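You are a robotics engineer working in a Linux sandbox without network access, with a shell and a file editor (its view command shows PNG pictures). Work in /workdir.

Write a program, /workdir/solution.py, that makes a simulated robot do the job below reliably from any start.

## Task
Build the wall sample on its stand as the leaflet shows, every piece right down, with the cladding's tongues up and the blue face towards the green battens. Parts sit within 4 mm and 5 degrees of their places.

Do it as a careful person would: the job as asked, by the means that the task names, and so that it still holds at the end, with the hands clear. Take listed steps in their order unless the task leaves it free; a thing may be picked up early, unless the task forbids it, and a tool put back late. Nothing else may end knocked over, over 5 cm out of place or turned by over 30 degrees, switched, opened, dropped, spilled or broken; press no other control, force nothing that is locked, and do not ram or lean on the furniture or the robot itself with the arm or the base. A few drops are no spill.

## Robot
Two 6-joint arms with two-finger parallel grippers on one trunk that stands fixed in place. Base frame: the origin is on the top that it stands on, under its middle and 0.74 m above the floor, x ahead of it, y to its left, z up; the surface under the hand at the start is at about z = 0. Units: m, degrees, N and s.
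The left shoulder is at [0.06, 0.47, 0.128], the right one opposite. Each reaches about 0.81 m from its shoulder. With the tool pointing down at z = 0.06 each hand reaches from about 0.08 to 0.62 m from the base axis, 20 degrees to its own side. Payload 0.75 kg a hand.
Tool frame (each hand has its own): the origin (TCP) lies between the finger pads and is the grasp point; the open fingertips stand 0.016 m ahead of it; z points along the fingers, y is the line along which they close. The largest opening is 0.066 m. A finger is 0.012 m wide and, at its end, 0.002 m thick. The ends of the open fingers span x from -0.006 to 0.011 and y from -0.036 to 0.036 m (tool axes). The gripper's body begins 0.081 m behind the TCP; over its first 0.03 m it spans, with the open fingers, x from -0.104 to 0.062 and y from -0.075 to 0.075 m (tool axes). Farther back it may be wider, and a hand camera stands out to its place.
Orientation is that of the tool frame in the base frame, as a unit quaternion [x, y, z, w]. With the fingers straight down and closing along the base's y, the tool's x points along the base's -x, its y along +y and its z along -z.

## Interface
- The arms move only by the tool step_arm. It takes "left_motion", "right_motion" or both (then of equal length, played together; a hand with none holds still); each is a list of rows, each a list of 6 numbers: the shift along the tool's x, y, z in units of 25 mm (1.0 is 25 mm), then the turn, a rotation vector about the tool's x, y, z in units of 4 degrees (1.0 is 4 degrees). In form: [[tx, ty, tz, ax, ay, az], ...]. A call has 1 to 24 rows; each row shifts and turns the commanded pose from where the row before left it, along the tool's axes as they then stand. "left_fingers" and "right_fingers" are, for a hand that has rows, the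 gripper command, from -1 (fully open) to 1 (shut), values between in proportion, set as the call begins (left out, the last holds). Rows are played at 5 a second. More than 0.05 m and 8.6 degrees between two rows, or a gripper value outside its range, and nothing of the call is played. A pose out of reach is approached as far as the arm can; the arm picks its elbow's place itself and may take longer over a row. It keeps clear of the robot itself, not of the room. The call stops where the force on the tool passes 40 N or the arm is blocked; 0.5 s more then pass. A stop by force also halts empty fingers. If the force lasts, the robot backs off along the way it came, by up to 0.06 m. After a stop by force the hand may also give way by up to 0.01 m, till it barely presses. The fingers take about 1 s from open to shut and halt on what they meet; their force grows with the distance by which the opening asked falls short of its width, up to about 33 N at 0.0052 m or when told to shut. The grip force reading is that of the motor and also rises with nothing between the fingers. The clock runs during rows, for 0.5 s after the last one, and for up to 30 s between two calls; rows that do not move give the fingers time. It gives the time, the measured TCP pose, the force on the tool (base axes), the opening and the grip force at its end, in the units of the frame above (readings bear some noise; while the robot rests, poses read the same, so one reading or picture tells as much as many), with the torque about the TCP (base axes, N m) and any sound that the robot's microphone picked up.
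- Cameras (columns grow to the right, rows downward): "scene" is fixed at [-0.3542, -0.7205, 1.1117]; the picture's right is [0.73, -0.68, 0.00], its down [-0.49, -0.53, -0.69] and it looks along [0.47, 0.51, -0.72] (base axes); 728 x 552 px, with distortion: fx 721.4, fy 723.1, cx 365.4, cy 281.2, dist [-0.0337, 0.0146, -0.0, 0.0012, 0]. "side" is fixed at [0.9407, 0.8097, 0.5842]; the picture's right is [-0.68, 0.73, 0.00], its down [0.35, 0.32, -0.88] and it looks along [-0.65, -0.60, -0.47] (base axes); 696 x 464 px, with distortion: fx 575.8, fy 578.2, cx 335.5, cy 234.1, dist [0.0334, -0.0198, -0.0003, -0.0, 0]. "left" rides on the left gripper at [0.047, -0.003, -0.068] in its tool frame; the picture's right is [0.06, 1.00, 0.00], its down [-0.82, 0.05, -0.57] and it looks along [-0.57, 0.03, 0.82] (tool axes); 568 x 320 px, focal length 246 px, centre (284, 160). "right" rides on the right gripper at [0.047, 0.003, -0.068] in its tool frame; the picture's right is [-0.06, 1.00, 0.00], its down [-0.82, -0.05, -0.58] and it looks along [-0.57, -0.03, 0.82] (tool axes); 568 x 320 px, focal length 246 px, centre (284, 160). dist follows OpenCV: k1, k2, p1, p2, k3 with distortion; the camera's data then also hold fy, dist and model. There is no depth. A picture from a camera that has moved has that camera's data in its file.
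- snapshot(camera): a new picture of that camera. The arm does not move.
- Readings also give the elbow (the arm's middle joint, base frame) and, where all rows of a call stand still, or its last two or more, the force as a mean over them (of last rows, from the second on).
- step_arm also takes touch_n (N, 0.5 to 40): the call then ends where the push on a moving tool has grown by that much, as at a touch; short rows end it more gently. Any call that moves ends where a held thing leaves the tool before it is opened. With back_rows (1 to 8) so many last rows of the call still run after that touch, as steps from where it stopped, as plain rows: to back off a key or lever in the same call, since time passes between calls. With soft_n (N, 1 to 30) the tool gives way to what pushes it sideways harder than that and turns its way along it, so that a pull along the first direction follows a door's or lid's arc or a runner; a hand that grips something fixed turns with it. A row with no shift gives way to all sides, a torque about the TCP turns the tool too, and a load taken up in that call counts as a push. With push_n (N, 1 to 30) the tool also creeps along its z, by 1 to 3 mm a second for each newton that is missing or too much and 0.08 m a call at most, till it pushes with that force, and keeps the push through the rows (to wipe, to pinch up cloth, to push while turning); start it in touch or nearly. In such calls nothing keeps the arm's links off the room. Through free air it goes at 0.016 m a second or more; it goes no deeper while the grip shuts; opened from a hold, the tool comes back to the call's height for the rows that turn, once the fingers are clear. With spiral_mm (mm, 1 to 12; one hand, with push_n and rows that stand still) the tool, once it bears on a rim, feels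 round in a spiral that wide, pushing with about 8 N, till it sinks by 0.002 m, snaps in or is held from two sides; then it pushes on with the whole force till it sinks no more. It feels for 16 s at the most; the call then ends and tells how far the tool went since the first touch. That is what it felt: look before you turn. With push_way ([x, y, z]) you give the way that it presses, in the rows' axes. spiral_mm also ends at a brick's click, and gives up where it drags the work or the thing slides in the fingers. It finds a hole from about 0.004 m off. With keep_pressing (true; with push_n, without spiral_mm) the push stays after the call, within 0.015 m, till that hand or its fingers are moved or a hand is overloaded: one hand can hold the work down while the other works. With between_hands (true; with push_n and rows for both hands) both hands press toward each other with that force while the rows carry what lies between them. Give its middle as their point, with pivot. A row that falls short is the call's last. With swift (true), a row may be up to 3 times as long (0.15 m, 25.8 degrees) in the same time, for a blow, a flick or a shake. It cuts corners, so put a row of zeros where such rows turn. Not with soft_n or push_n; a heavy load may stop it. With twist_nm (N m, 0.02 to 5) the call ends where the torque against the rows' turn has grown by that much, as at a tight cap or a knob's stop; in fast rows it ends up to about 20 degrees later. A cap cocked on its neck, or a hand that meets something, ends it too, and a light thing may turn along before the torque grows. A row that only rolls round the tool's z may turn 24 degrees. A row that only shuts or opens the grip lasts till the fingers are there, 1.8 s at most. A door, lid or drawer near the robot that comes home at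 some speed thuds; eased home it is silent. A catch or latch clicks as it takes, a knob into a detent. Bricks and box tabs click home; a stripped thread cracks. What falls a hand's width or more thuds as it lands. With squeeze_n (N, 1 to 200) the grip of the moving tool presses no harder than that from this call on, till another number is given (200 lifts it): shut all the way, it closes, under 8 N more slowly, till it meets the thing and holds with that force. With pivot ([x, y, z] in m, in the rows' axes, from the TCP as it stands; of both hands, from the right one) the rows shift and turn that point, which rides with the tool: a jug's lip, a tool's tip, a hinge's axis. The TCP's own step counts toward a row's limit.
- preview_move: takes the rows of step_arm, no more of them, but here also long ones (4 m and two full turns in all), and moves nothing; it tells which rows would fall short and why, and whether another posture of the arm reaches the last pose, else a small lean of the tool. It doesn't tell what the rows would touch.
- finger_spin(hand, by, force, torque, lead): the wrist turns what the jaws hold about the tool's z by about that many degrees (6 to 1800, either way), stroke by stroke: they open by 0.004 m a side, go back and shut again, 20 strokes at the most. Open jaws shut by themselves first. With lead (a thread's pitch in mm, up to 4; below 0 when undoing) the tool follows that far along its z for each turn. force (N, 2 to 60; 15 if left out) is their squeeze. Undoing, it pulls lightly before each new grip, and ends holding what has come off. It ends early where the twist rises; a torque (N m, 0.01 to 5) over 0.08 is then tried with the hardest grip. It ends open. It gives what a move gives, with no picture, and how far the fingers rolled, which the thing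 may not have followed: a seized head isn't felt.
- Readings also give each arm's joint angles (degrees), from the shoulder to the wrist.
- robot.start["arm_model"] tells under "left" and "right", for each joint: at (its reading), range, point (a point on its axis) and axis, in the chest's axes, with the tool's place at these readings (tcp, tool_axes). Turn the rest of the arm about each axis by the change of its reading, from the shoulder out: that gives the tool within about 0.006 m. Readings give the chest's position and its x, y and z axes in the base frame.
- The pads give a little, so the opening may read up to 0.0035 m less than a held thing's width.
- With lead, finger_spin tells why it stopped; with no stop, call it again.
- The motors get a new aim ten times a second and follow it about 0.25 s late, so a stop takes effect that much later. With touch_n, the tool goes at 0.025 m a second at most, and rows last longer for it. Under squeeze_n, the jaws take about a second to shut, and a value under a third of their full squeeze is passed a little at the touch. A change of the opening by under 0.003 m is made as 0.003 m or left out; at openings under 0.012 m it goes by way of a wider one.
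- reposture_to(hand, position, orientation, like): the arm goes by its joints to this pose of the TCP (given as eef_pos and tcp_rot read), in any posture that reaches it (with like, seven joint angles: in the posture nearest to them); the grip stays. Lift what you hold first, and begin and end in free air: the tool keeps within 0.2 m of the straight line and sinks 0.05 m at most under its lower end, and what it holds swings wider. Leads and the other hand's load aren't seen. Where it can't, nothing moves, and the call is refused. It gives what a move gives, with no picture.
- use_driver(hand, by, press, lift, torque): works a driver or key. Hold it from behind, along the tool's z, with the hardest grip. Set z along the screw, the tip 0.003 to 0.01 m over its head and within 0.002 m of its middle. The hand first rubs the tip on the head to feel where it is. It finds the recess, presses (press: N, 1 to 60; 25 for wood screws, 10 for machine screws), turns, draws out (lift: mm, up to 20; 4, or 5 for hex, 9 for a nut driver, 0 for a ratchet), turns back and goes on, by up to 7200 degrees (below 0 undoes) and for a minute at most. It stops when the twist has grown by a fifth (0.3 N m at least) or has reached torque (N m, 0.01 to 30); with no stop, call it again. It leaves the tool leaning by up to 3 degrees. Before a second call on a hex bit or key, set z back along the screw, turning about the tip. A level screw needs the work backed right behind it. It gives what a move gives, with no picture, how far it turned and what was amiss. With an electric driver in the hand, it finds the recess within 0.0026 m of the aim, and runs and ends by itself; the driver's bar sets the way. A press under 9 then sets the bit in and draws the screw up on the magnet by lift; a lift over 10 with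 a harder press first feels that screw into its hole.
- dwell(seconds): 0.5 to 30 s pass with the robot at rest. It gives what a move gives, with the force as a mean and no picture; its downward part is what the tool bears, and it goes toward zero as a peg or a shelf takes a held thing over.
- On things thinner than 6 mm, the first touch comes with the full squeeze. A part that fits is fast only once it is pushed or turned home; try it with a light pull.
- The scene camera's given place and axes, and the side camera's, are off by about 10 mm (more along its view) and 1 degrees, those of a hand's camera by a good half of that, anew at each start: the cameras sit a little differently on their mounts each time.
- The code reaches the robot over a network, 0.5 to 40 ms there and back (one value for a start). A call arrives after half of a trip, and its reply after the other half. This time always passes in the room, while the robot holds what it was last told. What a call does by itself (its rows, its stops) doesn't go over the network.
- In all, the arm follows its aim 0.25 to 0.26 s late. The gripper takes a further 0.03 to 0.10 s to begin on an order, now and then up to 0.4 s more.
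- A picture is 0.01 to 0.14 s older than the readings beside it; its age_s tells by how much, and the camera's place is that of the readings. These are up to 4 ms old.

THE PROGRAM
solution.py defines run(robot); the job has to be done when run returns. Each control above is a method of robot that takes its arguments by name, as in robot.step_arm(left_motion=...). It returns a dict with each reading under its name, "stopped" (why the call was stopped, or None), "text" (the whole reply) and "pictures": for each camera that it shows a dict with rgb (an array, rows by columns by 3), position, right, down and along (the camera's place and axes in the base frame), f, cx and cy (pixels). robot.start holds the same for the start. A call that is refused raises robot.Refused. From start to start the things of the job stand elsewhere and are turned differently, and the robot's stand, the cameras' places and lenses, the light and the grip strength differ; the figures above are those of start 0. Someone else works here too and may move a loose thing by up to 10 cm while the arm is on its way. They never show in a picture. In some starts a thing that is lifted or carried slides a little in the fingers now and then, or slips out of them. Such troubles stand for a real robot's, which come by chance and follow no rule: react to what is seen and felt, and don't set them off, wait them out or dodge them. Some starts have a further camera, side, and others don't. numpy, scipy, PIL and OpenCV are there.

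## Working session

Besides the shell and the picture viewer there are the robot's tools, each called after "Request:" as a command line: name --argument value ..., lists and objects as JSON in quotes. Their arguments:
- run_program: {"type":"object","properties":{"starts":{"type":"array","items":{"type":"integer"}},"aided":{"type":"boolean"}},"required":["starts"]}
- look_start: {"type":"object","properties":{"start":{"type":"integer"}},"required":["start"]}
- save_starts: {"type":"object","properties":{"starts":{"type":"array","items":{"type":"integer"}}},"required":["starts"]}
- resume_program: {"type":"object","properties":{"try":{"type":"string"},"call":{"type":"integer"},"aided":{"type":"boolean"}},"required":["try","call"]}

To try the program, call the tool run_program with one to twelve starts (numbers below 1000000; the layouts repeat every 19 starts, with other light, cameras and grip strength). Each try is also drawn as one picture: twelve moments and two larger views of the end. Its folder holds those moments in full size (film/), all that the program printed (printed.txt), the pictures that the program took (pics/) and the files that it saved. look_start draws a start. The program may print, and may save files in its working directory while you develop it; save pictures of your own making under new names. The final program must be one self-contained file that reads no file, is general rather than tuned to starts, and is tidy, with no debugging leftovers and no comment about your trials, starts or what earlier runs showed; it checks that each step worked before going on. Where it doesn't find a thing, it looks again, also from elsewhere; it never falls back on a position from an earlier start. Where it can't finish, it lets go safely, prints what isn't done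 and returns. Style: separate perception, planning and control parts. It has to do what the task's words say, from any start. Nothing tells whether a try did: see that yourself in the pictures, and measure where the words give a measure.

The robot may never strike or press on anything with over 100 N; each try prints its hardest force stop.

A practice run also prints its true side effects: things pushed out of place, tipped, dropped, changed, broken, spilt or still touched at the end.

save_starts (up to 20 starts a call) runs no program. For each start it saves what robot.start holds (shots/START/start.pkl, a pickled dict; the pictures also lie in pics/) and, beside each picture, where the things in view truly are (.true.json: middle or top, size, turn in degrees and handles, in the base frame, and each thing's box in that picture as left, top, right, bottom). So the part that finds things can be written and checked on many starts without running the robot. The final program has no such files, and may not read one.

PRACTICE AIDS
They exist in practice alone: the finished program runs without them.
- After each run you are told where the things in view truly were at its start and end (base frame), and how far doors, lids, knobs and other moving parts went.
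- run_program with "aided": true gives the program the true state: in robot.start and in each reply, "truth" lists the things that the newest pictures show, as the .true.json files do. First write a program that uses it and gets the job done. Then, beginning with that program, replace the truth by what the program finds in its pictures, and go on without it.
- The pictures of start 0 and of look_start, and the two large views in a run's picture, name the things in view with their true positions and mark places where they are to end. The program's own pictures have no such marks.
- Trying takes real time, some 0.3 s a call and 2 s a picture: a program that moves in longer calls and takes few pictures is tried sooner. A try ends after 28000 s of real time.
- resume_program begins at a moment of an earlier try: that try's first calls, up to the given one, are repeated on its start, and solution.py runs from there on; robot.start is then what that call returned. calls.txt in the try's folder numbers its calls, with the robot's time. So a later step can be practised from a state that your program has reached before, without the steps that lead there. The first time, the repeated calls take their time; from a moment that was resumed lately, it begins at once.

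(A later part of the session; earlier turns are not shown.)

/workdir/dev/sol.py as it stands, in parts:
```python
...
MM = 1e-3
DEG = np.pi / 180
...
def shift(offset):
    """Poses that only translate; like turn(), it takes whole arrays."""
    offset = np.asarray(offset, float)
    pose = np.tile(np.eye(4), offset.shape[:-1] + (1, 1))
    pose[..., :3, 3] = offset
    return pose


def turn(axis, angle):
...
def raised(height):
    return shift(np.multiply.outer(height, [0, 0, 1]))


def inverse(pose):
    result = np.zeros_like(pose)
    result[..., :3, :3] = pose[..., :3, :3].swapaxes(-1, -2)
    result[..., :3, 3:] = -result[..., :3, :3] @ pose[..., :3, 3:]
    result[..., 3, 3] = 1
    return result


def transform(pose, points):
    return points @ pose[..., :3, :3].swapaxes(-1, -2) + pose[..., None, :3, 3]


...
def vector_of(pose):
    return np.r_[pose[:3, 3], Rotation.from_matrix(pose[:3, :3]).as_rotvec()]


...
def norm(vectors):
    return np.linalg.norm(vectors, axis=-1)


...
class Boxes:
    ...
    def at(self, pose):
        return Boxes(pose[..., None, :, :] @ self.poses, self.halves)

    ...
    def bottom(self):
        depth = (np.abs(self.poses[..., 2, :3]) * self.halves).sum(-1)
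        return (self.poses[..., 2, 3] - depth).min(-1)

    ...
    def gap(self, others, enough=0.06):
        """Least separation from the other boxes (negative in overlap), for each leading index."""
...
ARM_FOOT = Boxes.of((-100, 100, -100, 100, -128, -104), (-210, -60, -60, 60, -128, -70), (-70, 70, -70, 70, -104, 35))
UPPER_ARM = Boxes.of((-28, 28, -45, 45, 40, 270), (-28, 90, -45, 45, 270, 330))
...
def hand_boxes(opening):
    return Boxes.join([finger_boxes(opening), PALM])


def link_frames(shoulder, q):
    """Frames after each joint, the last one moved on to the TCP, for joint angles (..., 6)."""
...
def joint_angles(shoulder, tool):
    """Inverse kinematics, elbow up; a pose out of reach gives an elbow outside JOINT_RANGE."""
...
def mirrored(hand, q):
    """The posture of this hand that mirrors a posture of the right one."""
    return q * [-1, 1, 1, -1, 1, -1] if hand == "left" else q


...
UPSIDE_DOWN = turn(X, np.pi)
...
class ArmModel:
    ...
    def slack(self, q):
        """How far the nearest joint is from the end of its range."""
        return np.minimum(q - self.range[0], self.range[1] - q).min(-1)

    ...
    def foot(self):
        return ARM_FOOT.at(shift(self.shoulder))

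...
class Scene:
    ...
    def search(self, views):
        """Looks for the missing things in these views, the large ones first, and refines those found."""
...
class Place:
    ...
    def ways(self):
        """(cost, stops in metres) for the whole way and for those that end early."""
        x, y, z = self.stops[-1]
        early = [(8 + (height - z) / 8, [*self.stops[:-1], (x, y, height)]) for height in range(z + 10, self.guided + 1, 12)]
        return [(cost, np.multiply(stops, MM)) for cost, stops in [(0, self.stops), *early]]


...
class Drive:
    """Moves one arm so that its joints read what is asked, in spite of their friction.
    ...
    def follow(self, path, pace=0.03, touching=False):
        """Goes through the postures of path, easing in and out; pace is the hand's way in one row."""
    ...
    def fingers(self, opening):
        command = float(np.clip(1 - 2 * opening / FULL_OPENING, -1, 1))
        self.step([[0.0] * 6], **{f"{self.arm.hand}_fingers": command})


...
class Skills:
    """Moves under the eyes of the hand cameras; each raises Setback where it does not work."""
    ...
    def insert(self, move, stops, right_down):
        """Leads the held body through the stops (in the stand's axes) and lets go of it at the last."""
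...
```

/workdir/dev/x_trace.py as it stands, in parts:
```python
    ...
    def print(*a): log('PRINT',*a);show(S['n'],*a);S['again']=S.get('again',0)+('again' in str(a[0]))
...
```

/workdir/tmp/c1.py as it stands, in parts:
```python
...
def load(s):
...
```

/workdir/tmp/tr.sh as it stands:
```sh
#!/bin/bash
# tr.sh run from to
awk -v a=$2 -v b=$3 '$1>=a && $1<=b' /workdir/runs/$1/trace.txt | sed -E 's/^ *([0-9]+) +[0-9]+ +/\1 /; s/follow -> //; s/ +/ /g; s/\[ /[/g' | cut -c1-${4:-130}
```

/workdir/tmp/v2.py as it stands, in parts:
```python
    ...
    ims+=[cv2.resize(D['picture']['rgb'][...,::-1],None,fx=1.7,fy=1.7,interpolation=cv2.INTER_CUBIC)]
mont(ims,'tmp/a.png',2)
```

```bash
cd /workdir; tmp/tr.sh 016_start9 280 315 170; echo; tmp/tr.sh 016_start4 855 875 170; sed -n '305,314p' runs/016_start9/calls.txt | cut -c1-600
```

```text
280 r n4 e[-0.8 1.4 -0.3] dq[1 1 -1 0 -2 2] F[-1 1 -4]
280 seat cladding board
282 find_released 
282 see l stand n179 q 0.66/0.65 d [0. -0. 0. 0. 0. 0.] 
282 see r stand n118 q 0.64/0.64 d [0.2 -0.7 0.2 -0.1 -0. -0. ] 
282 see l claddi n80 q 0.58 d [0.2 -0. -0. -0. -0.2 -0. ] err[-0.6 -0.2 1.1] yaw-0.0 tilt 0.8/0
282 see r claddi n204 q 0.56 d [-0.1 0. 0.1 0. 0. 0. ] err[-0.7 -0.2 1.2] yaw0.0 tilt 0.8/0
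282 find_released -> merit 0.45 off [0.5 -0. 1.2 0.2 -0.8 -0. ] err[-0.7 -0.2 1.2] yaw0.0 tilt 0.8/0
282 seat -> True
282 next_move -> cladding board right w19 lean7 cost2 at[215.1 -488.6 33.1] grasp[0. 0. 33.] 
282 take 
283 l n1 e[-1.5 1.8 -2.1] dq[30 -1 5 -18 0 20] F[3 3 6] q[23 -35 96 -2 115 2]
284 fingers -> 35.0 reads 35.0 force 0.2
285 r n1 e[-0.3 -0.3 0.9] dq[-1 0 -2 3 2 1] F[5 11 3] q[60 8 83 -13 85 -119]
286 r n1 e[-1.8 -2.1 -0.1] dq[-8 -6 6 7 -2 -10] F[6 4 1] q[24 -19 115 -1 86 -90]
287 r n1 e[2.7 2.2 -1.4] dq[0 5 0 6 -8 -3] F[5 0 2] q[3 -35 143 -9 74 -74]
288 see r claddi n203 q 0.45/0.45 d [-1.2 1.3 0. 0.1 -0.1 -0.1] err[1.7 -0.3 0.9] yaw0.3 tilt 0.5/0
289 r n2 e[-0.8 -1.2 0.2] dq[0 0 0 -3 2 8] F[0 1 3]
290 see r claddi n232 q 0.54/0.54 d [0.1 0.3 0. 0.1 -0. 0.1] err[1.9 -0.5 1. ] yaw0.4 tilt 0.5/0
291 r n1 e[-0.7 -0.3 0. ] dq[-1 0 0 0 2 3] F[1 0 0]
292 rT n1 e[1. 0.6 0.9] dq[0 0 -2 2 1 -2] F[1 -1 4]
293 rT n1 e[0.3 0.7 0.3] dq[1 0 -1 1 1 -4] F[1 -2 4]
294 rT n1 e[1. 0.7 1.3] dq[1 1 -4 2 3 -6] F[1 1 4]
295 rT n1 e[1.2 0.8 0.4] dq[1 3 -3 1 1 -1] F[2 0 3]
296 rT n1 e[0.5 0.5 3. ] dq[1 -3 -5 2 10 1] F[1 -1 4]
297 rT n1 e[1.2 0.5 10.9] dq[1 -17 -15 4 33 -4] F[1 -1 4]
297 take raised Setback('the fingers met something')
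297 PRINT Trying the cladding board again: the fingers met something.
297 recover 
297 back_off 
298 rT n1 e[1.8 0.8 10.5] dq[0 -11 -17 5 28 -5] F[0 -2 -5]
299 r n4 e[1.1 1.6 9.1] dq[2 -3 -16 4 20 -1] F[1 0 -6]
299 next_move -> cladding board right w19 lean7 cost2 at[215.3 -490. 33. ] grasp[0. 0. 33.] 
299 take 
300 fingers -> 35.0 reads 35.0 force 0.1
301 r n1 e[0.6 0.1 1.8] dq[1 -1 -3 -1 2 -7] F[0 -1 -4] q[4 -35 132 -11 89 -44]
302 r n1 e[0.3 1. -1.1] dq[1 1 1 2 -1 5] F[-5 0 -4] q[-8 -28 125 -16 94 18]
303 r n1 e[-0.3 -0.6 0.7] dq[-2 -3 0 0 0 -6] F[2 -2 2] q[2 -35 143 -9 75 106]
304 see r claddi n165 q 0.52/0.52 d [0.1 -2.3 -0.2 -0.2 0. 0.1] err[0.1 0.2 0.8] yaw0.4 tilt 0.5/0
305 r n2 e[-1. -0.6 -0.5] dq[-1 -1 1 -1 1 5] F[1 -3 4]
306 see r claddi n195 q 0.49/0.49 d [-0.1 -0.1 0.1 0. 0. -0. ] err[0. 0.2 0.8] yaw0.4 tilt 0.4/0
307 r n1 e[0.4 0.3 -0.2] dq[1 3 -1 0 0 -3] F[-3 -1 -3]
308 rT n1 e[0.5 -0.8 0.1] dq[0 2 -1 -2 0 3] F[1 2 3]
309 rT n1 e[-0.3 -0.5 0.6] dq[0 0 -1 -2 3 6] F[1 -2 4]
310 rT n1 e[-0.1 -0.7 0.5] dq[-2 0 -1 -1 2 0] F[0 1 5]
311 rT n1 e[0.4 -0.9 0.8] dq[0 2 -3 -3 3 6] F[0 -3 3]
312 rT n1 e[0.4 -0.6 1.7] dq[1 -1 -3 -3 6 3] F[0 1 5]
313 follow raised Setback('the right arm stopped: out of reach')
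313 take raised Setback('the right arm stopped: out of reach')
313 PRINT Trying the cladding board again: the right arm stopped: out of reach.
313 recover 
313 back_off 
314 rT n1 e[-1.9 -0.2 -1.5] dq[1 3 2 -1 1 0] F[-1 2 -6]
315 r n5 e[-2.8 -1. -1.8] dq[-2 -1 4 -1 2 0] F[0 -1 -6]
315 next_move -> cladding board right w19 lean7 cost2 at[215.7 -488. 33. ] grasp[0. 0. 33.] 
315 take 

855 rT n1 e[-0.1 1.8 4.3] dq[0 -3 -2 4 -4 -1] F[3 4 10]
856 rT n1 e[-0.2 0. 0.1] dq[0 0 0 0 0 -1] F[1 2 -2]
857 see l stand n106 q 0.64/0.64 d [-0. -0.1 0. 0. -0. 0. ] 
857 see l stud n53 q 0.86/0.88 d [2.3 0.6 0.2 0.2 -0.9 -0.1] err[-0.6 0.6 -0.5] yaw0.1 tilt 0.3/1
857 let_go 
858 fingers -> 23.0 reads 22.4 force 0.1
858 back_off 
859 rT n1 e[-0.7 -0.4 1.2] dq[1 -3 2 0 -1 -2] F[0 1 -6]
860 r n3 e[0.2 -0.1 2.2] dq[-1 -2 -1 1 0 -1] F[-4 -5 -5]
860 seat stud
862 find_released 
862 see l stand n107 q 0.65/0.66 d [-0.1 -0.1 0. -0. -0. 0. ] 
862 see l stud n72 q 0.82 d [-0.1 0.1 0.1 0. -0. 0. ] err[-0.8 0.5 -0.1] yaw-0.1 tilt 0.3/0
862 see r stud n23 q 0.63 d [0.3 0.2 -0.2 0. 0. 0. ] err[-0.7 0.5 -0.1] yaw-0.0 tilt 0.3/0
862 find_released -> merit 0.64 off [-0.4 0. 0.9 0.3 0.1 -0. ] err[-0.7 0.5 -0.1] yaw-0.0 tilt 0.3/0
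862 seat -> True
862 next_move -> top plate right w58 lean0 cost7 at[217.7 -527.5 20.8] grasp[0. 0. 21.] 
862 take 
864 l n1 e[-3. 1.2 -2.3] dq[32 -4 7 -20 0 20] F[3 0 5] q[23 -35 96 -2 115 2]
865 fingers -> 66.0 reads 65.8 force 0.1
866 r n1 e[-1.2 6.1 -3.3] dq[-2 2 6 20 -4 -11] F[6 1 1] q[-14 -26 148 -1 62 -93]
867 follow raised Setback('the right arm stopped: out of reach')
867 take raised Setback('the right arm stopped: out of reach')
867 PRINT Trying the top plate again: the right arm stopped: out of reach.
867 recover 
867 back_off 
868 rT n1 e[-1.9 0.1 -2.2] dq[0 4 2 -1 0 2] F[0 -1 -6]
869 r n4 e[-1.3 0.9 -2.4] dq[4 6 2 -2 2 6] F[0 -1 -4]
869 next_move -> top plate right w58 lean0 cost7 at[217.7 -527.5 20.8] grasp[0. 0. 21.] 
869 take 
870 l n1 e[1.4 -0.4 0.1] dq[-3 4 -3 0 2 0] F[-4 1 -8] q[20 -35 95 0 115 0]
871 fingers -> 66.0 reads 65.8 force 0.1
872 r n1 e[-1.6 -0.1 -1.5] dq[-5 1 3 3 -1 -6] F[1 1 3] q[-16 -28 149 2 60 -99]
873 follow raised Setback('the right arm stopped: out of reach')
873 take raised Setback('the right arm stopped: out of reach')
873 PRINT Trying the top plate again: the right arm stopped: out of reach.
873 recover 
873 back_off 
874 rT n1 e[-1.7 -0.7 -1.5] dq[-2 2 2 -2 0 -1] F[0 -2 -5]
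875 r n3 e[-2.8 1.1 -1.8] dq[4 -3 6 -3 0 6] F[0 -1 -5]
875 next_move -> top plate right w58 lean0 cost7 at[217.7 -527.5 20.8] grasp[0. 0. 21.] 
875 take 
305 491.3 s step_arm
306 491.3 s snapshot
307 492.8 s step_arm
308 494.1 s step_arm
309 495.5 s step_arm
310 497.0 s step_arm
311 498.5 s step_arm
312 500.1 s step_arm
313 501.0 s step_arm
314 502.6 s step_arm
```

```bash
cd /workdir; grep -l preview runs/*/solution.py | head; grep -h -i "fall short" runs/*/printed.txt | sed -E 's/[0-9.-]+/N/g' | sort | uniq -c | sort -rn | head -12 | cut -c1-500; grep -h -i "fall short" runs/*/printed.txt | head -3 | cut -c1-900; ls dev tmp | tr '\n' ' '
```

```text
runs/006_start13/solution.py
runs/007_start13/solution.py
runs/008_start14/solution.py
      1 right hand would fall short: row N, N, N, N, N, N, N, N, N, N, N, N, N, N (row N: the arm would meet the robot's body; short by N m and N degrees; no clear posture reaches the last pose from here)
      1 right hand would fall short: row N, N, N, N, N, N, N, N, N, N, N, N, N (row N: the arm would meet the robot's body; short by N m and N degrees; no clear posture reaches the last pose from here)
      1 left hand would fall short: row N, N, N, N, N, N, N, N, N, N, N, N, N, N (row N: the arm would meet the robot's body; short by N m and N degrees; no clear posture reaches the last pose from here)
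      1 left hand would fall short: row N, N, N, N, N, N, N, N, N, N, N, N, N (row N: the arm would meet the robot's body; short by N m and N degrees; no clear posture reaches the last pose from here)
      1 N {'stopped': None, 'text': 'right hand would fall short: row N, N, N (row N: the arm is stretched; short by N m and N degrees; no clear posture reaches the last pose from here; it does with the tool turned by [N, N, N] degrees about the base axes)', 'right hand would fall short': 'row N, N, N (row N: the arm is stretched; short by N m and N degrees; no clear posture reaches the last pose from here; it does with the tool turned by [N, N, N] degrees about the base axes)'}
      1 N {'stopped': None, 'text': "right hand would fall short: row N, N, N, N, N, N, N, N, N, N, N (row N: the arm would meet the robot's body; short by N m and N degrees; no clear posture reaches the last pose from here)", 'right hand would fall short': "row N, N, N, N, N, N, N, N, N, N, N (row N: the arm would meet the robot's body; short by N m and N degrees; no clear posture reaches the last pose from here)"}
      1 N {'stopped': None, 'text': "right hand would fall short: row N, N, N, N, N, N (row N: the arm would meet the robot's body; short by N m and N degrees; no clear posture reaches the last pose from here)", 'right hand would fall short': "row N, N, N, N, N, N (row N: the arm would meet the robot's body; short by N m and N degrees; no clear posture reaches the last pose from here)"}
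      1 N {'stopped': None, 'text': "right hand would fall short: row N, N, N, N, N (row N: the arm would meet the robot's body; short by N m and N degrees; no clear posture reaches the last pose from here)", 'right hand would fall short': "row N, N, N, N, N (row N: the arm would meet the robot's body; short by N m and N degrees; no clear posture reaches the last pose from here)"}
      1 N {'stopped': None, 'text': "right hand would fall short: row N, N, N, N (row N: the arm would meet the robot's body; short by N m and N degrees; no clear posture reaches the last pose from here; it does with the tool turned by [N, N, N] degrees about the base axes)", 'right hand would fall short': "row N, N, N, N (row N: the arm would meet the robot's body; short by N m and N degrees; no clear posture reaches the last pose from here; it does with the tool turned by [N, N, N] degrees abo
1.29 {'stopped': None, 'text': "right hand would fall short: row 9, 10, 11, 12, 13, 14 (row 9: the arm would meet the robot's body; short by 0.021 m and 0.0 degrees; no clear posture reaches the last pose from here)", 'right hand would fall short': "row 9, 10, 11, 12, 13, 14 (row 9: the arm would meet the robot's body; short by 0.021 m and 0.0 degrees; no clear posture reaches the last pose from here)"}
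0.74 {'stopped': None, 'text': "right hand would fall short: row 1, 2, 3, 4, 5, 6, 7, 8, 9, 10, 11 (row 1: the arm would meet the robot's body; short by 0.127 m and 0.0 degrees; no clear posture reaches the last pose from here)", 'right hand would fall short': "row 1, 2, 3, 4, 5, 6, 7, 8, 9, 10, 11 (row 1: the arm would meet the robot's body; short by 0.127 m and 0.0 degrees; no clear posture reaches the last pose from here)"}
0.26 {'stopped': None, 'text': 'right hand would fall short: row 6, 7, 8 (row 6: the arm is stretched; short by 0.013 m and 0.0 degrees; no clear posture reaches the last pose from here; it does with the tool turned by [30.0, 0.0, 1.0] degrees about the base axes)', 'right hand would fall short': 'row 6, 7, 8 (row 6: the arm is stretched; short by 0.013 m and 0.0 degrees; no clear posture reaches the last pose from here; it does with the tool turned by [30.0, 0.0, 1.0] degrees about the base axes)'}
dev: __pycache__ collect.py data.py kin0.py kin1.py mock.py off.py rec.py shape.py sol.py st.py vis0.py x_ctl.py x_survey.py x_trace.py  tmp: a.png armfit.py armfit2.py armfit3.py b.png b1.py ba.pkl ba.py c1.py c2.py c3.py c4.py c5.py c6.py c7.npy c7.py cal0.pkl cal1.pkl cal10.pkl cal11.pkl cal12.pkl cal13.pkl cal14.pkl cal15.pkl cal16.pkl cal17.pkl cal18.pkl cal2.pkl cal3.pkl cal4.pkl cal5.pkl cal6.pkl cal8.pkl cal9.pkl cal_truth.py cams_005_start13.pkl cams_005_start8.pkl colan.py colstat.py coltrain.py fing.py fit1.py grip.py m1.png m2.png m3.png manual.py mock.txt mon.txt mont.py o.txt p.out p1.py p2.py p3.py prof.py r1.py r2.py rect.py route_12_415.pkl route_16_140.pkl route_16_220.pkl route_16_248.pkl route_17_461.pkl route_1_81.pkl route_3_10.pkl route_4_396.pkl s1.py s2.py s3.py s4.py s5.py s6.py scene0.pkl scene1.pkl scene10.pkl scene11.pkl scene12.pkl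 scene13.pkl scene14.pkl scene15.pkl scene16.pkl scene17.pkl scene18.pkl scene2.pkl scene3.pkl scene4.pkl scene5.pkl scene6.pkl scene8.pkl scene9.pkl survey_design.py tr.sh v1.py v2.py 
```

```bash
cd /workdir; cat build.py; cat > dev/x_probe.py <<'EOF'
# ---- development: maps the robot's own keep-out with preview_move ----
def run(robot):
    import pickle,re,time
    rng=np.random.default_rng(int(abs(robot.start['left_eef_pos'][0])*1e4))
    k=Skills(robot);out=[];t0=time.time()
    for arm in k.arms: k.drives[arm].follow([arm.q-[0,14*DEG,0,0,0,0]])
    for arm in k.arms: k.drives[arm].follow([mirrored(arm.hand,np.array([10,-20,100,0,100,0])*DEG)])
    U=Drive.ROW_UNITS
    for opening in (0.066,0.035,0.054,0.02):
        for arm in k.arms: k.drives[arm].fingers(opening)
        t1=time.time()
        while time.time()-t1<110:
            rows={};ways={}
            for arm in k.arms:
                while True:
                    az=rng.uniform(-55,74)*DEG*(1 if arm.hand=='right' else -1);r=rng.uniform(0.06,0.2);z=rng.choice([rng.uniform(0.01,0.05),rng.uniform(0.01,0.25)],p=[.6,.4])
                    lean=rng.choice([0,rng.uniform(-30,30),rng.uniform(-75,75)])*DEG
                    end=shift([*(arm.shoulder[:2]+r*np.array([np.cos(az),np.sin(az)])),z])@turn(Z,rng.uniform(0,2*np.pi))@turn(Y,lean)@UPSIDE_DOWN
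                    el=rng.choice([0,rng.uniform(0,75)])*DEG
                    d=np.array([np.cos(az)*np.cos(el),np.sin(az)*np.cos(el),np.sin(el)])
                    way=shift(np.linspace(0.12,0,21)[:,None]*d)@end
                    q=joint_angles(arm.shoulder,way)
                    if arm.slack(q[:12]).min()>0 and np.abs(np.diff(q[:12],axis=0)).max()<10*DEG and np.abs(q[0,5])<150*DEG and abs(q[0,3])<90*DEG: break
                q0=joint_angles(arm.shoulder,k.drives[arm].aim)
                lead=link_frames(arm.shoulder,np.linspace(q0,q[0],4))[-1]
                P=np.r_[lead,way[1:]]
                rows[arm.hand+'_motion']=[(vector_of(inverse(a)@b)/U).tolist() for a,b in zip(P,P[1:])];ways[arm.hand]=P[1:]
            try: rep=robot.preview_move(**rows)
            except robot.Refused as e: print('refused',e);continue
            for arm in k.arms: out.append(dict(hand=arm.hand,opening=arm.opening,way=ways[arm.hand],shoulder=arm.shoulder,text=rep.get(arm.hand+' hand would fall short')))
    pickle.dump(out,open('probe.pkl','wb'));print(len(out),time.time()-t0)
EOF
python3 build.py dev/x_probe.py
```

```text
import glob,sys
extra=[a for a in sys.argv[1:]]
s=''.join(open(f).read() for f in sorted(glob.glob('/workdir/src/*.py')))
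open('/workdir/dev/sol.py','w').write(s.rstrip()+'\n')
open('/workdir/solution.py','w').write(s.rstrip()+'\n'+''.join('\n\n'+open(f).read() for f in extra))
```

Request:
run_program --starts '[16,3]' --aided true

```text
start 16: the program ran to its end; ended at 33 s after 546 calls; force stops 0; side effects: none; picture: runs/017_start16/film.png
truly, at the start (base frame, m): sample stand middle [0.196, -0.022, 0.079], turned -76.0 degrees; plasterboard piece middle [0.285, 0.22, 0.066], turned -90.0 degrees; strand board piece middle [0.285, 0.28, 0.085], turned -90.0 degrees; fibre board piece middle [0.285, 0.16, 0.092], turned -90.0 degrees; treated batten middle [0.175, 0.327, 0.079], turned 4.0 degrees; tenoned stud middle [0.105, -0.272, 0.074], turned 51.0 degrees; treated batten middle [0.42, 0.33, 0.079], turned -19.0 degrees; tenoned stud middle [0.473, -0.072, 0.074], turned 9.0 degrees; insulation block middle [0.304, -0.319, 0.06], turned -82.0 degrees; top plate middle [0.279, -0.455, 0.015], turned 147.0 degrees; cladding board middle [0.249, -0.195, 0.023], turned -97.0 degrees; cladding board middle [0.24, -0.251, 0.023], turned -96.0 degrees; cladding board middle [0.411, -0.271, 0.023], turned -167.0 degrees; leaflet middle [0.651, -0.159, 0.133], turned -91.0 degrees
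truly, at the end (base frame, m): sample stand middle [0.196, -0.022, 0.079], turned -76.0 degrees; plasterboard piece middle [0.285, 0.22, 0.066], turned -90.0 degrees; strand board piece middle [0.285, 0.28, 0.085], turned -90.0 degrees; fibre board piece middle [0.285, 0.16, 0.092], turned -90.0 degrees; treated batten middle [0.175, 0.327, 0.079], turned 4.0 degrees; tenoned stud middle [0.105, -0.272, 0.074], turned 51.0 degrees; treated batten middle [0.42, 0.33, 0.079], turned -19.0 degrees; tenoned stud middle [0.473, -0.072, 0.074], turned 9.0 degrees; insulation block middle [0.304, -0.319, 0.06], turned -82.0 degrees; top plate middle [0.279, -0.455, 0.015], turned 147.0 degrees; cladding board middle [0.249, -0.195, 0.023], turned -97.0 degrees; cladding board middle [0.24, -0.251, 0.023], turned -96.0 degrees; cladding board middle [0.411, -0.271, 0.023], turned -167.0 degrees
1068 462.2312214374542

start 3: the program ran to its end; ended at 47 s after 534 calls; force stops 0; side effects: none; picture: runs/017_start3/film.png
truly, at the start (base frame, m): sample stand middle [0.242, 0.025, 0.079], turned -93.0 degrees; plasterboard piece middle [0.285, 0.27, 0.066], turned -90.0 degrees; strand board piece middle [0.285, 0.33, 0.085], turned -90.0 degrees; fibre board piece middle [0.285, 0.21, 0.092], turned -90.0 degrees; treated batten middle [0.338, 0.477, 0.028], turned 90.0 degrees; tenoned stud middle [0.427, -0.184, 0.074], turned 90.0 degrees; treated batten middle [0.476, 0.257, 0.079], turned 22.0 degrees; tenoned stud middle [0.392, -0.276, 0.074], turned -118.0 degrees; insulation block middle [0.518, -0.423, 0.06], turned 142.0 degrees; top plate middle [0.269, -0.328, 0.015], turned 31.0 degrees; cladding board middle [0.259,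 -0.156, 0.023], turned -61.0 degrees; cladding board middle [0.074, -0.245, 0.023], turned -51.0 degrees; cladding board middle [0.401, -0.044, 0.023], turned 171.0 degrees; leaflet middle [0.618, 0.052, 0.133], turned -88.0 degrees
truly, at the end (base frame, m): sample stand middle [0.242, 0.025, 0.079], turned -93.0 degrees; plasterboard piece middle [0.285, 0.27, 0.066], turned -90.0 degrees; strand board piece middle [0.285, 0.33, 0.085], turned -90.0 degrees; fibre board piece middle [0.285, 0.21, 0.092], turned -90.0 degrees; treated batten middle [0.338, 0.477, 0.028], turned 90.0 degrees; tenoned stud middle [0.427, -0.184, 0.074], turned 90.0 degrees; treated batten middle [0.476, 0.257, 0.079], turned 22.0 degrees; tenoned stud middle [0.392, -0.276, 0.074], turned -118.0 degrees; insulation block middle [0.518, -0.423, 0.06], turned 142.0 degrees; top plate middle [0.269, -0.328, 0.015], turned 31.0 degrees; cladding board middle [0.259, -0.156, 0.023], turned -61.0 degrees; cladding board middle [0.074, -0.245, 0.023], turned -51.0 degrees; cladding board middle [0.401, -0.044, 0.023], turned 171.0 degrees
1044 464.52528142929077
```

```bash
cd /workdir; cat > tmp/k1.py <<'EOF'
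import sys,pickle,re,collections;sys.path.insert(0,'dev')
from sol import *
np.set_printoptions(suppress=True,precision=1,linewidth=200)
D=sum([pickle.load(open(f'runs/017_start{s}/probe.pkl','rb')) for s in (16,3)],[])
C=collections.Counter();R=[]
for d in D:
    if d['text'] is None: C['none']+=1;d['row']=99;d['why']='none';continue
    m=re.search(r'\(row (\d+): ([^;]*); short by ([\d.]+) m and ([\d.]+)',d['text'])
    d['row']=int(m[1]);d['why']=m[2];d['short']=float(m[3]),float(m[4]);C[m[2],d['row']>3]+=1
print(C)
pickle.dump(D,open('tmp/probe.pkl','wb'))
B=[d for d in D if 'body' in d['why'] and d['row']>3]
print(np.histogram([d['short'][0]*1e3 for d in B],[0,2,4,6,8,10,12,15,20,30,100]))
print(np.histogram([d['short'][1] for d in B],[0,.5,1,2,3,4,6,8,10,30]))
for d in B[:40]:
    T=d['way'][d['row']-1];q=joint_angles(d['shoulder'],T);H=hand_boxes(d['opening']).at(T);foot=ARM_FOOT.at(shift(d['shoulder']))
    F=link_frames(d['shoulder'],q)
    g=np.array([[H[[i]].gap(foot[[j]]) for j in (0,2)]+[H[[i]].gap(UPPER_ARM.at(F[1]))] for i in range(len(H.halves))])
    print(d['hand'][0],d['row'],d['short'],(q/DEG).round().astype(int),g.min(0)/MM,g.argmin(0))
EOF
python3 tmp/k1.py
```

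```text
Counter({("the arm would meet the robot's body", True): 1105, 'none': 1004, ('joint 5 at its end (1 is at the shoulder)', True): 2, ("the arm would meet the robot's body", False): 1})
(array([  0,  98, 432, 303, 270,   2,   0,   0,   0,   0]), array([  0,   2,   4,   6,   8,  10,  12,  15,  20,  30, 100]))
(array([1103,    0,    2,    0,    0,    0,    0,    0,    0]), array([ 0. ,  0.5,  1. ,  2. ,  3. ,  4. ,  6. ,  8. , 10. , 30. ]))
r 15 (0.008, 0.0) [ 56 -33 156  -7  53  54] [10.8  0.5 60. ] [ 0 12  0]
l 21 (0.008, 0.0) [  24  -18  151    9   52 -133] [ 8.6 23.4 60. ] [ 5 14  0]
r 12 (0.008, 0.0) [  38  -38  161  -18   48 -115] [ 24.8 -21.5  51.5] [ 5 16 16]
r 12 (0.007, 0.0) [ -47  -44  153   17   79 -116] [ 56.3 -28.9  32.6] [ 1 11 14]
r 17 (0.004, 0.0) [-35  -7 147  33  88  25] [46.7  5.3 50.8] [16 14 14]
r 21 (0.005, 0.0) [ -6 -12 154  31  49  52] [19.8 24.6 60. ] [ 6 14  0]
l 13 (0.005, 0.0) [-69 -36 151  23  72  66] [ 51.2 -18.7  53.3] [ 0 12 14]
r 22 (0.003, 0.0) [-26 -22 154   0  48 -46] [17.3 20.1 60. ] [ 7 15  0]
l 13 (0.004, 0.0) [ 46 -18 152  -6  51 140] [-3.5 13.8 60. ] [ 2 12  0]
l 15 (0.005, 0.0) [-34 -21 152   0  48 -74] [ 8.2  6.3 60. ] [ 5 14  0]
l 16 (0.008, 0.0) [-10 -56 166  28  56 -68] [ 23.3 -34.5  49.1] [ 1 14 14]
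l 16 (0.009, 0.0) [-33 -29 151   0  57 -68] [17.4  1.9 60. ] [ 1 14  0]
r 22 (0.008, 0.0) [-56  -7 146  24  68  29] [ 3.6  8.3 60. ] [ 0 14  0]
l 19 (0.006, 0.0) [ 69 -42 164 -61  90 -54] [ 60.  -31.7  16.3] [ 0 16 14]
r 22 (0.007, 0.0) [ 58  -4 135 -13  92 -14] [52.4  6.5 60. ] [1 1 0]
l 9 (0.007, 0.0) [-40 -33 151  -1  63 129] [31.1  2.  60. ] [ 0 12  0]
l 10 (0.006, 0.0) [-70 -24 157  23  43  94] [ 1.9 -2.5 60. ] [ 2 14  0]
l 15 (0.006, 0.0) [ -48  -23  154   30   55 -114] [26.1 -2.3 60. ] [ 7 14  0]
r 23 (0.008, 0.0) [ -25  -20  153    3   48 -130] [ 8.7  6.9 60. ] [ 5 14  0]
l 10 (0.008, 0.0) [ 32 -40 150   0  70 114] [ 53.1 -14.3  60. ] [ 0 12  0]
r 8 (0.006, 0.0) [ 18 -52 152   0  81 -59] [ 60.  -31.1  32.3] [ 0  9 14]
r 8 (0.009, 0.0) [ 43  -7 159 -60  49 -38] [-5.2 21.8 60. ] [16 14  0]
l 13 (0.004, 0.0) [-44   7 153  60  77  19] [26.5 31.1 60. ] [16 14  0]
l 10 (0.007, 0.0) [-55  -1 144  22  70  22] [-4.6  7.3 60. ] [ 2 12  0]
r 13 (0.005, 0.0) [ 57 -25 159  10  41 -60] [12.3 13.  60. ] [ 9 17  0]
l 13 (0.007, 0.0) [ -1 -21 147 -14  69 -37] [26.4 19.8 60. ] [ 1 14  0]
l 23 (0.003, 0.0) [  2 -25 156   0  50 -24] [16.4 23.  60. ] [ 7 15  0]
l 19 (0.003, 0.0) [  28  -36  150    0   66 -127] [43.6  4.8 60. ] [ 0 14  0]
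l 10 (0.004, 0.0) [ 37 -34 149   0  65  93] [42.6 -8.4 60. ] [ 0 14  0]
r 22 (0.005, 0.0) [ -9 -25 157   0  48  26] [11.8 16.4 60. ] [ 6 14  0]
l 9 (0.005, 0.0) [ 21 -20 156 -34  55 123] [17.3 10.9 60. ] [ 6 14  0]
r 12 (0.005, 0.0) [ 25   6 140  21 100  12] [ 58.6 -16.6  60. ] [6 6 0]
r 17 (0.008, 0.0) [ -35  -18  156    0   43 -131] [-9.   4.4 60. ] [ 5 13  0]
r 15 (0.004, 0.0) [ 73 -23 153  -6  52 106] [13.1  8.8 60. ] [ 2 14  0]
l 23 (0.008, 0.0) [  0 -58 150  -2  89 -69] [ 60.  -36.7  29.2] [ 0  3 13]
r 22 (0.007, 0.0) [ 11 -59 151   0  89 -25] [ 60.  -36.3  34.2] [ 0  5 15]
l 10 (0.005, 0.0) [ 47 -13 156 -49  51 -50] [26.6 17.6 60. ] [16 14  0]
l 20 (0.005, 0.0) [ 26 -17 153   0  44 -69] [ 8.6 13.4 60. ] [ 7 14  0]
l 22 (0.006, 0.0) [-56 -33 164  -3  41  14] [  0.2 -22.4  60. ] [ 5 15  0]
r 23 (0.004, 0.0) [ 37 -57 151  -5  84  69] [ 60.  -31.9  28.8] [ 0  6 14]
```

```bash
cd /workdir; cat > tmp/k2.py <<'EOF'
import sys,pickle;sys.path.insert(0,'dev')
from sol import *
D=pickle.load(open('tmp/probe.pkl','rb'))
ok=[];bd=[]
for d in D:
    q=mirrored(d['hand'],joint_angles(d['shoulder'],d['way']))/DEG
    if d['why']=='none': ok+=list(q[3:])
    elif 'body' in d['why'] and d['row']>4:
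        r=d['row']-1;ok+=list(q[3:r-1]);s=d['short'][0]/0.006
        bd.append(q[r]+(q[r-1]-q[r])*s)
ok,bd=np.array(ok),np.array(bd)
def plot(i,j,xr,yr):
    im=np.full((420,520,3),255,np.uint8)
    for P,c in ((ok,(200,200,200)),(bd,(0,0,255))):
        for p in P: cv2.circle(im,(int((p[i]-xr[0])/(xr[1]-xr[0])*500+10),int(410-(p[j]-yr[0])/(yr[1]-yr[0])*400)),1,c,-1)
    for v in range(yr[0],yr[1]+1,10): cv2.putText(im,str(v),(0,int(414-(v-yr[0])/(yr[1]-yr[0])*400)),0,.35,(0,0,0))
    for v in range(xr[0],xr[1]+1,30): cv2.putText(im,str(v),(int((v-xr[0])/(xr[1]-xr[0])*500),418),0,.35,(0,0,0))
    cv2.putText(im,f'q{j} vs q{i}',(200,15),0,.5,(0,0,0));return im
cv2.imwrite('tmp/a.png',np.vstack([np.hstack([plot(3,2,(-120,120),(110,180)),plot(4,2,(0,130),(110,180))]),np.hstack([plot(1,2,(-90,30),(110,180)),plot(5,2,(-180,180),(110,180))])]))
EOF
python3 tmp/k2.py
```

```text
(no output)
```

View /workdir/tmp/a.png

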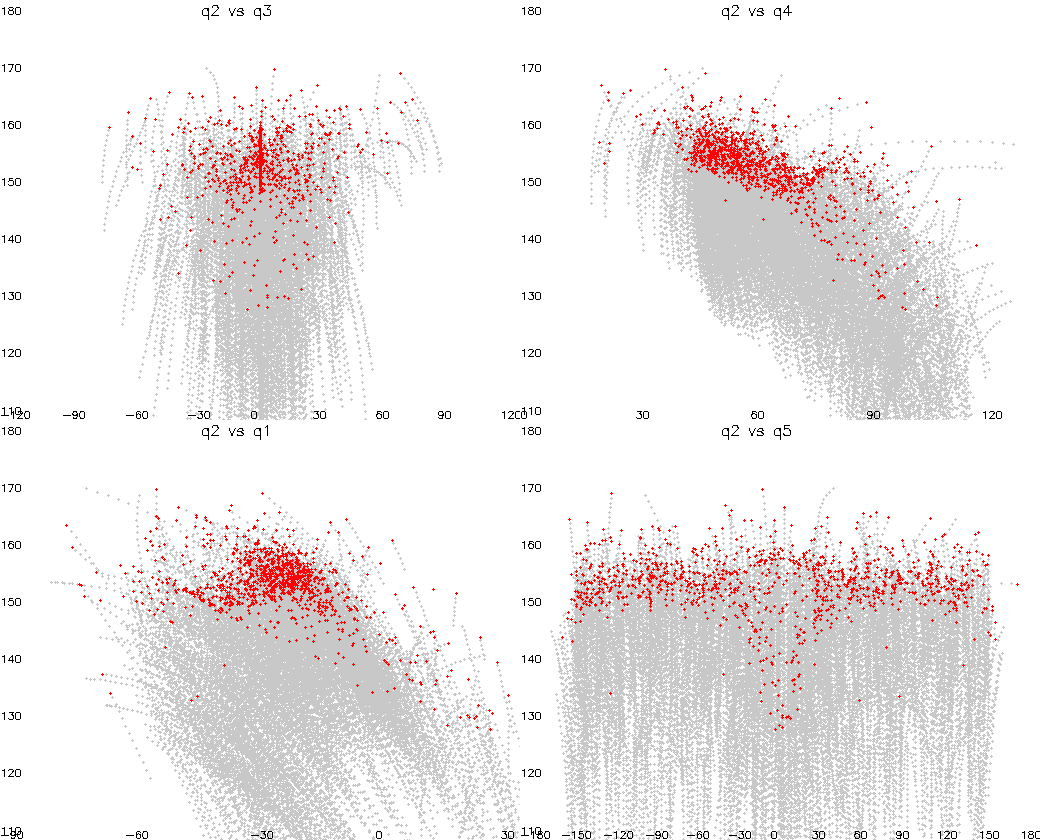

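```bash
cd /workdir; cat > tmp/k3.py <<'EOF'
import sys,pickle;sys.path.insert(0,'dev')
from sol import *
from scipy.optimize import least_squares,differential_evolution
np.set_printoptions(suppress=True,precision=1,linewidth=200)
D=pickle.load(open('tmp/probe.pkl','rb'))
ok=[];bd=[];last=[]
for d in D:
    q=mirrored(d['hand'],joint_angles(d['shoulder'],d['way']))
    if d['why']=='none': ok.append(q[-1])
    elif 'body' in d['why'] and d['row']>4:
        r=d['row']-1;s=d['short'][0]/0.006
        bd.append(q[r]+(q[r-1]-q[r])*s)
ok,bd=np.array(ok),np.array(bd)
np.savez('tmp/k.npz',ok=ok,bd=bd)
def seg(p,a,b):
    d=b-a;t=np.clip(((p-a)*d).sum(-1)/(d*d).sum(-1),0,1);return norm(p-a-t[...,None]*d)
F=link_frames(np.zeros(3),bd);T=F[-1];E=F[2][:,:3,3]
for z in (0.016,0,-.04,-.08,-.1,-.12,-.16,-.2):
    p=transform(T,np.array([[0,0,z]]))[:,0]
    print(z,'shoulder',np.percentile(norm(p),[1,10,50,90,97,99.5,100])/MM,'upper',np.percentile(seg(p,0*E,E),[1,10,50,90,97,99.5,100])/MM,'axis',np.percentile(norm(p[:,:2]),[1,10,50,90,97,99.5,100])/MM)
EOF
python3 tmp/k3.py
```

```text
0.016 shoulder [ 82.5 135.7 184.3 213.9 233.9 261.  296.1] upper [ 81.1 135.5 184.3 213.9 233.9 261.  296.1] axis [ 80.5 120.5 153.3 179.2 206.1 234.1 278.2]
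0 shoulder [ 83.9 131.  176.6 204.8 223.8 248.9 283.5] upper [ 83.1 130.9 176.6 204.8 223.8 248.9 283.5] axis [ 82.7 123.4 152.9 177.6 201.5 226.  269.4]
-0.04 shoulder [ 88.7 125.5 162.5 187.1 202.8 220.6 256.2] upper [ 88.6 125.2 162.3 187.1 202.8 220.6 256.2] axis [ 80.6 124.2 154.5 174.7 189.1 207.2 247.6]
-0.08 shoulder [104.  129.  157.1 180.6 195.1 224.1 232.9] upper [103.7 128.5 157.  180.1 192.7 219.  232.9] axis [ 76.3 122.2 155.9 177.7 189.2 209.6 230.1]
-0.1 shoulder [113.6 134.5 157.9 181.2 203.6 229.8 236.5] upper [113.4 134.1 157.9 180.5 197.4 216.5 228.8] axis [ 75.4 120.9 156.2 180.  196.4 222.4 229.8]
-0.12 shoulder [119.8 140.8 161.1 185.6 213.4 242.6 249.1] upper [119.2 140.1 160.7 183.3 204.9 224.2 233.2] axis [ 70.1 119.1 156.1 181.9 207.9 239.2 245.2]
-0.16 shoulder [126.7 153.8 176.2 201.6 236.7 274.8 283.9] upper [126.4 152.4 172.7 193.5 220.2 243.2 246.9] axis [ 65.3 116.9 156.1 189.3 232.5 274.  281.9]
-0.2 shoulder [140.3 170.8 198.  228.4 267.6 309.7 319.9] upper [135.  162.2 185.2 209.4 237.7 263.5 269. ] axis [ 61.8 114.4 156.3 200.9 257.9 309.6 319.2]
```

```bash
cd /workdir; cat > tmp/k4.py <<'EOF'
import sys,pickle;sys.path.insert(0,'dev')
from sol import *
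from scipy.optimize import least_squares
np.set_printoptions(suppress=True,precision=1,linewidth=200)
Z_=np.load('tmp/k.npz');ok,bd=Z_['ok'],Z_['bd']
def seg(p,a,b):
    d=b-a;t=np.clip(((p-a)*d).sum(-1)/((d*d).sum(-1)+1e-12),0,1);return norm(p-a-t[...,None]*d)
def rel(q):
    F=link_frames(np.zeros(3),q)
    return {(a,b):inverse(A)@B for a,A in (('base',np.eye(4)),('waist',F[0]),('upper',F[1])) for b,B in (('tool',F[5]),('wrist',F[4]),('lower',F[3]))}
Rb,Ro=rel(bd),rel(ok)
def f(R,key,x):
    p=transform(R[key],x[None,:3])[:,0];return seg(p,x[3:6],x[6:9])-x[9]
rng=np.random.default_rng(0);left=np.ones(len(bd),bool)
for it in range(4):
    best=[]
    for key in Rb:
        for t in range(6):
            x=np.r_[rng.normal(0,.03,2),rng.uniform(-.15,0) if key[1]=='tool' else rng.uniform(0,.25),rng.normal(0,.04,6),0.]
            x[9]=np.median(f(Rb,key,x)[left])
            for sc in (.01,.003,.0015):
                x=least_squares(lambda x:np.r_[f(Rb,key,x)[left],np.minimum(f(Rb,key,x)[~left]+.002,0),np.minimum(f(Ro,key,x)+.002,0),.02*x],x,loss='cauchy',f_scale=sc,max_nfev=25).x
            e=f(Rb,key,x);best.append(((np.abs(e[left])<.002).sum()-(e<-.005).sum()-(f(Ro,key,x)<-.005).sum(),key,x))
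    best.sort(key=lambda b:-b[0])
    for b in best[:3]: print(b[0],b[1],b[2]/MM)
    e=f(Rb,best[0][1],best[0][2]);left&=np.abs(e)>.002;print('left',left.sum(),'neg',(e<-.005).sum())
for q,z in (([2,-35,143,-9,75,-74],0),):
    T=link_frames(np.zeros(3),np.array(q)*DEG)[-1];print(T[:3,3]+[0,0,.128]);print(joint_angles(np.zeros(3),raised(np.arange(0,-.07,-.01))@T)/DEG)
EOF
timeout 550 python3 tmp/k4.py
```

```text
1103 ('base', 'lower') [  0.   -0.    0.   -0.   -0.    0.    0.    0.    0.  305.9]
1103 ('base', 'lower') [  0.   -0.    0.    0.    0.    0.   -0.   -0.    0.  305.9]
1103 ('base', 'lower') [  0.   -0.    0.   -0.   -0.    0.    0.    0.    0.  305.9]
left 0 neg 0
numpy/_core/fromnumeric.py:3860: RuntimeWarning: Mean of empty slice.
  return _methods._mean(a, axis=axis, dtype=dtype,
numpy/_core/_methods.py:144: RuntimeWarning: invalid value encountered in scalar divide
  ret = ret.dtype.type(ret / rcount)
Traceback (most recent call last):
  File "/workdir/tmp/k4.py", line 22, in <module>
    x=least_squares(lambda x:np.r_[f(Rb,key,x)[left],np.minimum(f(Rb,key,x)[~left]+.002,0),np.minimum(f(Ro,key,x)+.002,0),.02*x],x,loss='cauchy',f_scale=sc,max_nfev=25).x
      ~~~~~~~~~~~~~^^^^^^^^^^^^^^^^^^^^^^^^^^^^^^^^^^^^^^^^^^^^^^^^^^^^^^^^^^^^^^^^^^^^^^^^^^^^^^^^^^^^^^^^^^^^^^^^^^^^^^^^^^^^^^^^^^^^^^^^^^^^^^^^^^^^^^^^^^^^^^^^^^^^^
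ValueError: Initial guess is outside of provided bounds
```

```bash
cd /workdir; cat > tmp/k5.py <<'EOF'
import sys,pickle;sys.path.insert(0,'dev')
from sol import *
np.set_printoptions(suppress=True,precision=1,linewidth=200)
Z_=np.load('tmp/k.npz');ok,bd=Z_['ok'],Z_['bd']
T=link_frames(np.zeros(3),np.array([2,-35,143,-9,75,-74])*DEG)[-1];print(T[:3,3]*1e3+[0,0,128]);print(joint_angles(np.zeros(3),raised(np.arange(0,-.07,-.01))@T)/DEG)
B=bd[bd[:,2]<148*DEG];F=link_frames(np.zeros(3),B);H=hand_boxes(.04).at(F[-1])
g=np.c_[H.gap(ARM_FOOT[[0]]),H.gap(ARM_FOOT[[2]]),hand_boxes(.04).at(inverse(F[1])@F[-1]).gap(UPPER_ARM),H.bottom()+.128]
m=(g[:,:2].min(1)>0)&(g[:,3]>0)
print(len(B),m.sum())
for q,x in sorted(zip(B[m].tolist(),g[m].tolist()),key=lambda t:t[0][2])[:60]: print((np.array(q)/DEG).round().astype(int),np.array(x)/MM)
EOF
timeout 550 python3 tmp/k5.py
```

```text
[153.6 -24.9 118. ]
[[  2.  -35.  143.   -9.   75.  -74. ]
 [  2.  -34.2 144.5  -9.1  72.7 -73.6]
 [  2.  -33.2 146.   -9.2  70.2 -73.2]
 [  2.  -32.1 147.5  -9.4  67.7 -72.8]
 [  2.  -30.9 148.9  -9.6  65.1 -72.3]
 [  2.  -29.5 150.2  -9.8  62.5 -71.8]
 [  2.  -28.  151.5 -10.1  59.7 -71.2]
 [  2.  -26.3 152.7 -10.4  56.8 -70.6]]
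129 79
[-47  15 128  -1 106  -1] [53.3 17.2 60.  19.4]
[ 13  18 130   4 106   2] [46.2 20.7 60.   4.3]
[-36  12 131  20 102  13] [56.3 42.9 60.  25.5]
[  3   8 132 -19 101 -13] [57.8 31.4 60.  35.1]
[ 76 -46 133 -22  79  57] [ 60.   60.   60.  199.9]
[ 76 -45 133 -15  91  86] [ 60.   28.8  60.  179.9]
[  74  -66  134  -39   91 -122] [ 60.   60.   60.  255.9]
[ 58  -3 134 -13  92 -14] [52.4 13.3 60.  76.4]
[ 20   1 134  10  90  10] [36.1 29.4 60.  58.7]
[ 21   2 135  17  95  14] [51.4  6.3 60.  51.2]
[-47  -7 135  -3  92  -3] [52.2 11.6 60.  76.2]
[-29  12 136 -17  87 -11] [ 5.9 12.3 60.   2.1]
[ 45   9 136  16  97  10] [43.4 15.6 60.  22.6]
[ 16   9 136  -7  87  -6] [11.3 27.6 60.  16.3]
[ -6   6 136  11  84   9] [19.9 39.7 60.  24.2]
[ 14   5 137  16  80  14] [ 9.8 30.9 60.  25. ]
[-62 -68 137  22  86 -41] [ 60.   60.   60.  214.8]
[ 77 -39 139 -36 116 132] [ 60.   39.   49.2 200.7]
[-55  -8 139  23  87  25] [49.8 23.4 60.  73.8]
[ 28 -12 139 -16  85 -22] [47.9 22.9 60.  71.9]
[-18 -16 140  -7  90 -10] [59.7 10.5 60.  83.7]
[-32 -10 140   6  79  10] [26.2 24.9 60.  49.8]
[ 17 -17 140  -3  84  -5] [48.7 29.8 60.  72.3]
[-28   8 140  16  74  12] [ 9.  32.9 60.   1.6]
[-46 -11 141   0  82  -1] [29.8 11.5 60.  53.8]
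[ 20  -4 141   8  76  10] [10.7 31.6 60.  27.9]
[-65 -53 142  27  98  77] [ 60.   18.5  60.  167.2]
[-15  -5 142 -15  73 -19] [10.6 31.5 60.  26.5]
[ 42  -8 142  -5  75  -7] [ 8.1 14.9 60.  32.1]
[ 29  -8 143  11  73  16] [ 7.4 18.  60.  30.4]
[  4   2 143 -17  74 -15] [ 0.6 30.1 60.  13.5]
[ 55   0 143 -23  71 -22] [ 6.9 26.4 60.  13.2]
[-19 -23 143  -4  80 -10] [51.2 16.7 60.  72.4]
[ -53  -17  143   18   78 -149] [39.3 13.6 60.  63.3]
[ -3   2 143  22  78  17] [ 2.6 22.2 60.  23.3]
[ 69  -5 143 -25  77 155] [15.  14.6 60.  39. ]
[ 78   1 143 -48  61 140] [54.  59.6 60.  16.5]
[-18 -11 143 -14  73 -22] [18.7 26.5 60.  37.6]
[ 23 -19 144 -12  81 -21] [42.6  9.8 60.  66.6]
[ -62    3  144   33   76 -156] [18.5 12.  60.  27.6]
[-20  -8 144   9  72  14] [14.2 31.3 60.  26.7]
[ 65 -17 144 -18  80 151] [38.2  2.5 60.  62.2]
[-52  -7 144  19  68  27] [10.6 22.  60.  22.3]
[-37  11 144  43  91  17] [41.6 29.9 60.   0.5]
[  6 -14 145  10  74  18] [24.9 31.1 60.  41.4]
[-12 -28 145  -9  77 150] [57.3 23.8 55.3 77.4]
[ 31 -10 145 -11  69 -18] [12.8 25.3 60.  25.2]
[-55  -7 145  24  69  30] [15.4 11.6 60.  25.2]
[ 21 -10 145 -10  74 -14] [12.3 22.8 60.  31.6]
[ -7 -11 145 -11  72 -17] [15.1 32.2 60.  30.5]
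[  4 -29 145  -3  85  -6] [58.5 15.3 60.  82.5]
[ 15  -7 145  10  69  14] [ 1.2 27.5 60.  16.7]
[ 16 -19 145 -13  73 -29] [37.2 19.4 60.  51. ]
[ 29 -18 146   5  73  11] [19.   6.3 60.  43. ]
[ 31 -30 146 -13  77 -42] [56.4  1.8 60.  80.4]
[-29 -11 146  15  69  24] [17.8 12.2 60.  27.7]
[  1 -21 146  14  70  37] [37.1 23.6 60.  51.3]
[-46 -26 146  -6  74 -21] [37.4  7.4 60.  61.4]
[ -56  -26  146   10   72 -147] [37.1  9.9 52.1 61.1]
[ 74 -10 146 -16  68 155] [ 3.9  5.1 53.5 21.7]
```

```bash
cd /workdir; cat > tmp/k6.py <<'EOF'
import sys,pickle;sys.path.insert(0,'dev')
from sol import *
from scipy.optimize import least_squares
np.set_printoptions(suppress=True,precision=1,linewidth=200)
Z_=np.load('tmp/k.npz');ok,bd=Z_['ok'],Z_['bd']
B=bd[(bd[:,2]<147*DEG)&(np.abs(bd[:,5])<45*DEG)&(np.abs(bd[:,0])<70*DEG)&(bd[:,1]>-50*DEG)];T=link_frames(np.zeros(3),B)[-1]
def f(x,T):
    p=transform(T,np.array([[x[0],0,x[1]]]))[:,0];return np.hypot(norm(p[:,:2]),p[:,2]-np.clip(p[:,2],x[2],x[3]))-x[4]
r=least_squares(f,[.05,-.07,-.1,0,.12],args=(T,),loss='soft_l1',f_scale=.003);print(len(B),r.x/MM,np.percentile(f(r.x,T),[0,5,25,50,75,95,100])/MM)
A=bd[(bd[:,2]<147*DEG)];T=link_frames(np.zeros(3),A)[-1];H=hand_boxes(.04).at(T)
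m=(f(r.x,T)>.012)&(H.gap(ARM_FOOT)>0)&(H.bottom()>-.128)
for q,g,e in zip(A[m],H.gap(ARM_FOOT)[m],f(r.x,T)[m]): print((q/DEG).round().astype(int),round(g/MM),round(e/MM))
EOF
timeout 550 python3 tmp/k6.py
```

```text
89 [-14.4 -43.5 -60.2 -90.5 174.5] [-28.3 -14.1  -7.7  -0.1   5.4  13.   19.1]
[ 58  -3 134 -13  92 -14] 13 19
[-36  12 131  20 102  13] 43 14
[ 78   1 143 -48  61 140] 54 63
[ 77 -14 147 -16  51 110] 41 33
[ 76 -45 133 -15  91  86] 29 77
[ 77 -39 139 -36 116 132] 39 70
[ 76 -46 133 -22  79  57] 60 117
[-65 -53 142  27  98  77] 19 31
[-55  -8 139  23  87  25] 23 15
[ 28 -12 139 -16  85 -22] 23 13
[  74  -66  134  -39   91 -122] 60 105
[ 20   1 134  10  90  10] 29 13
[-62 -68 137  22  86 -41] 60 93
```

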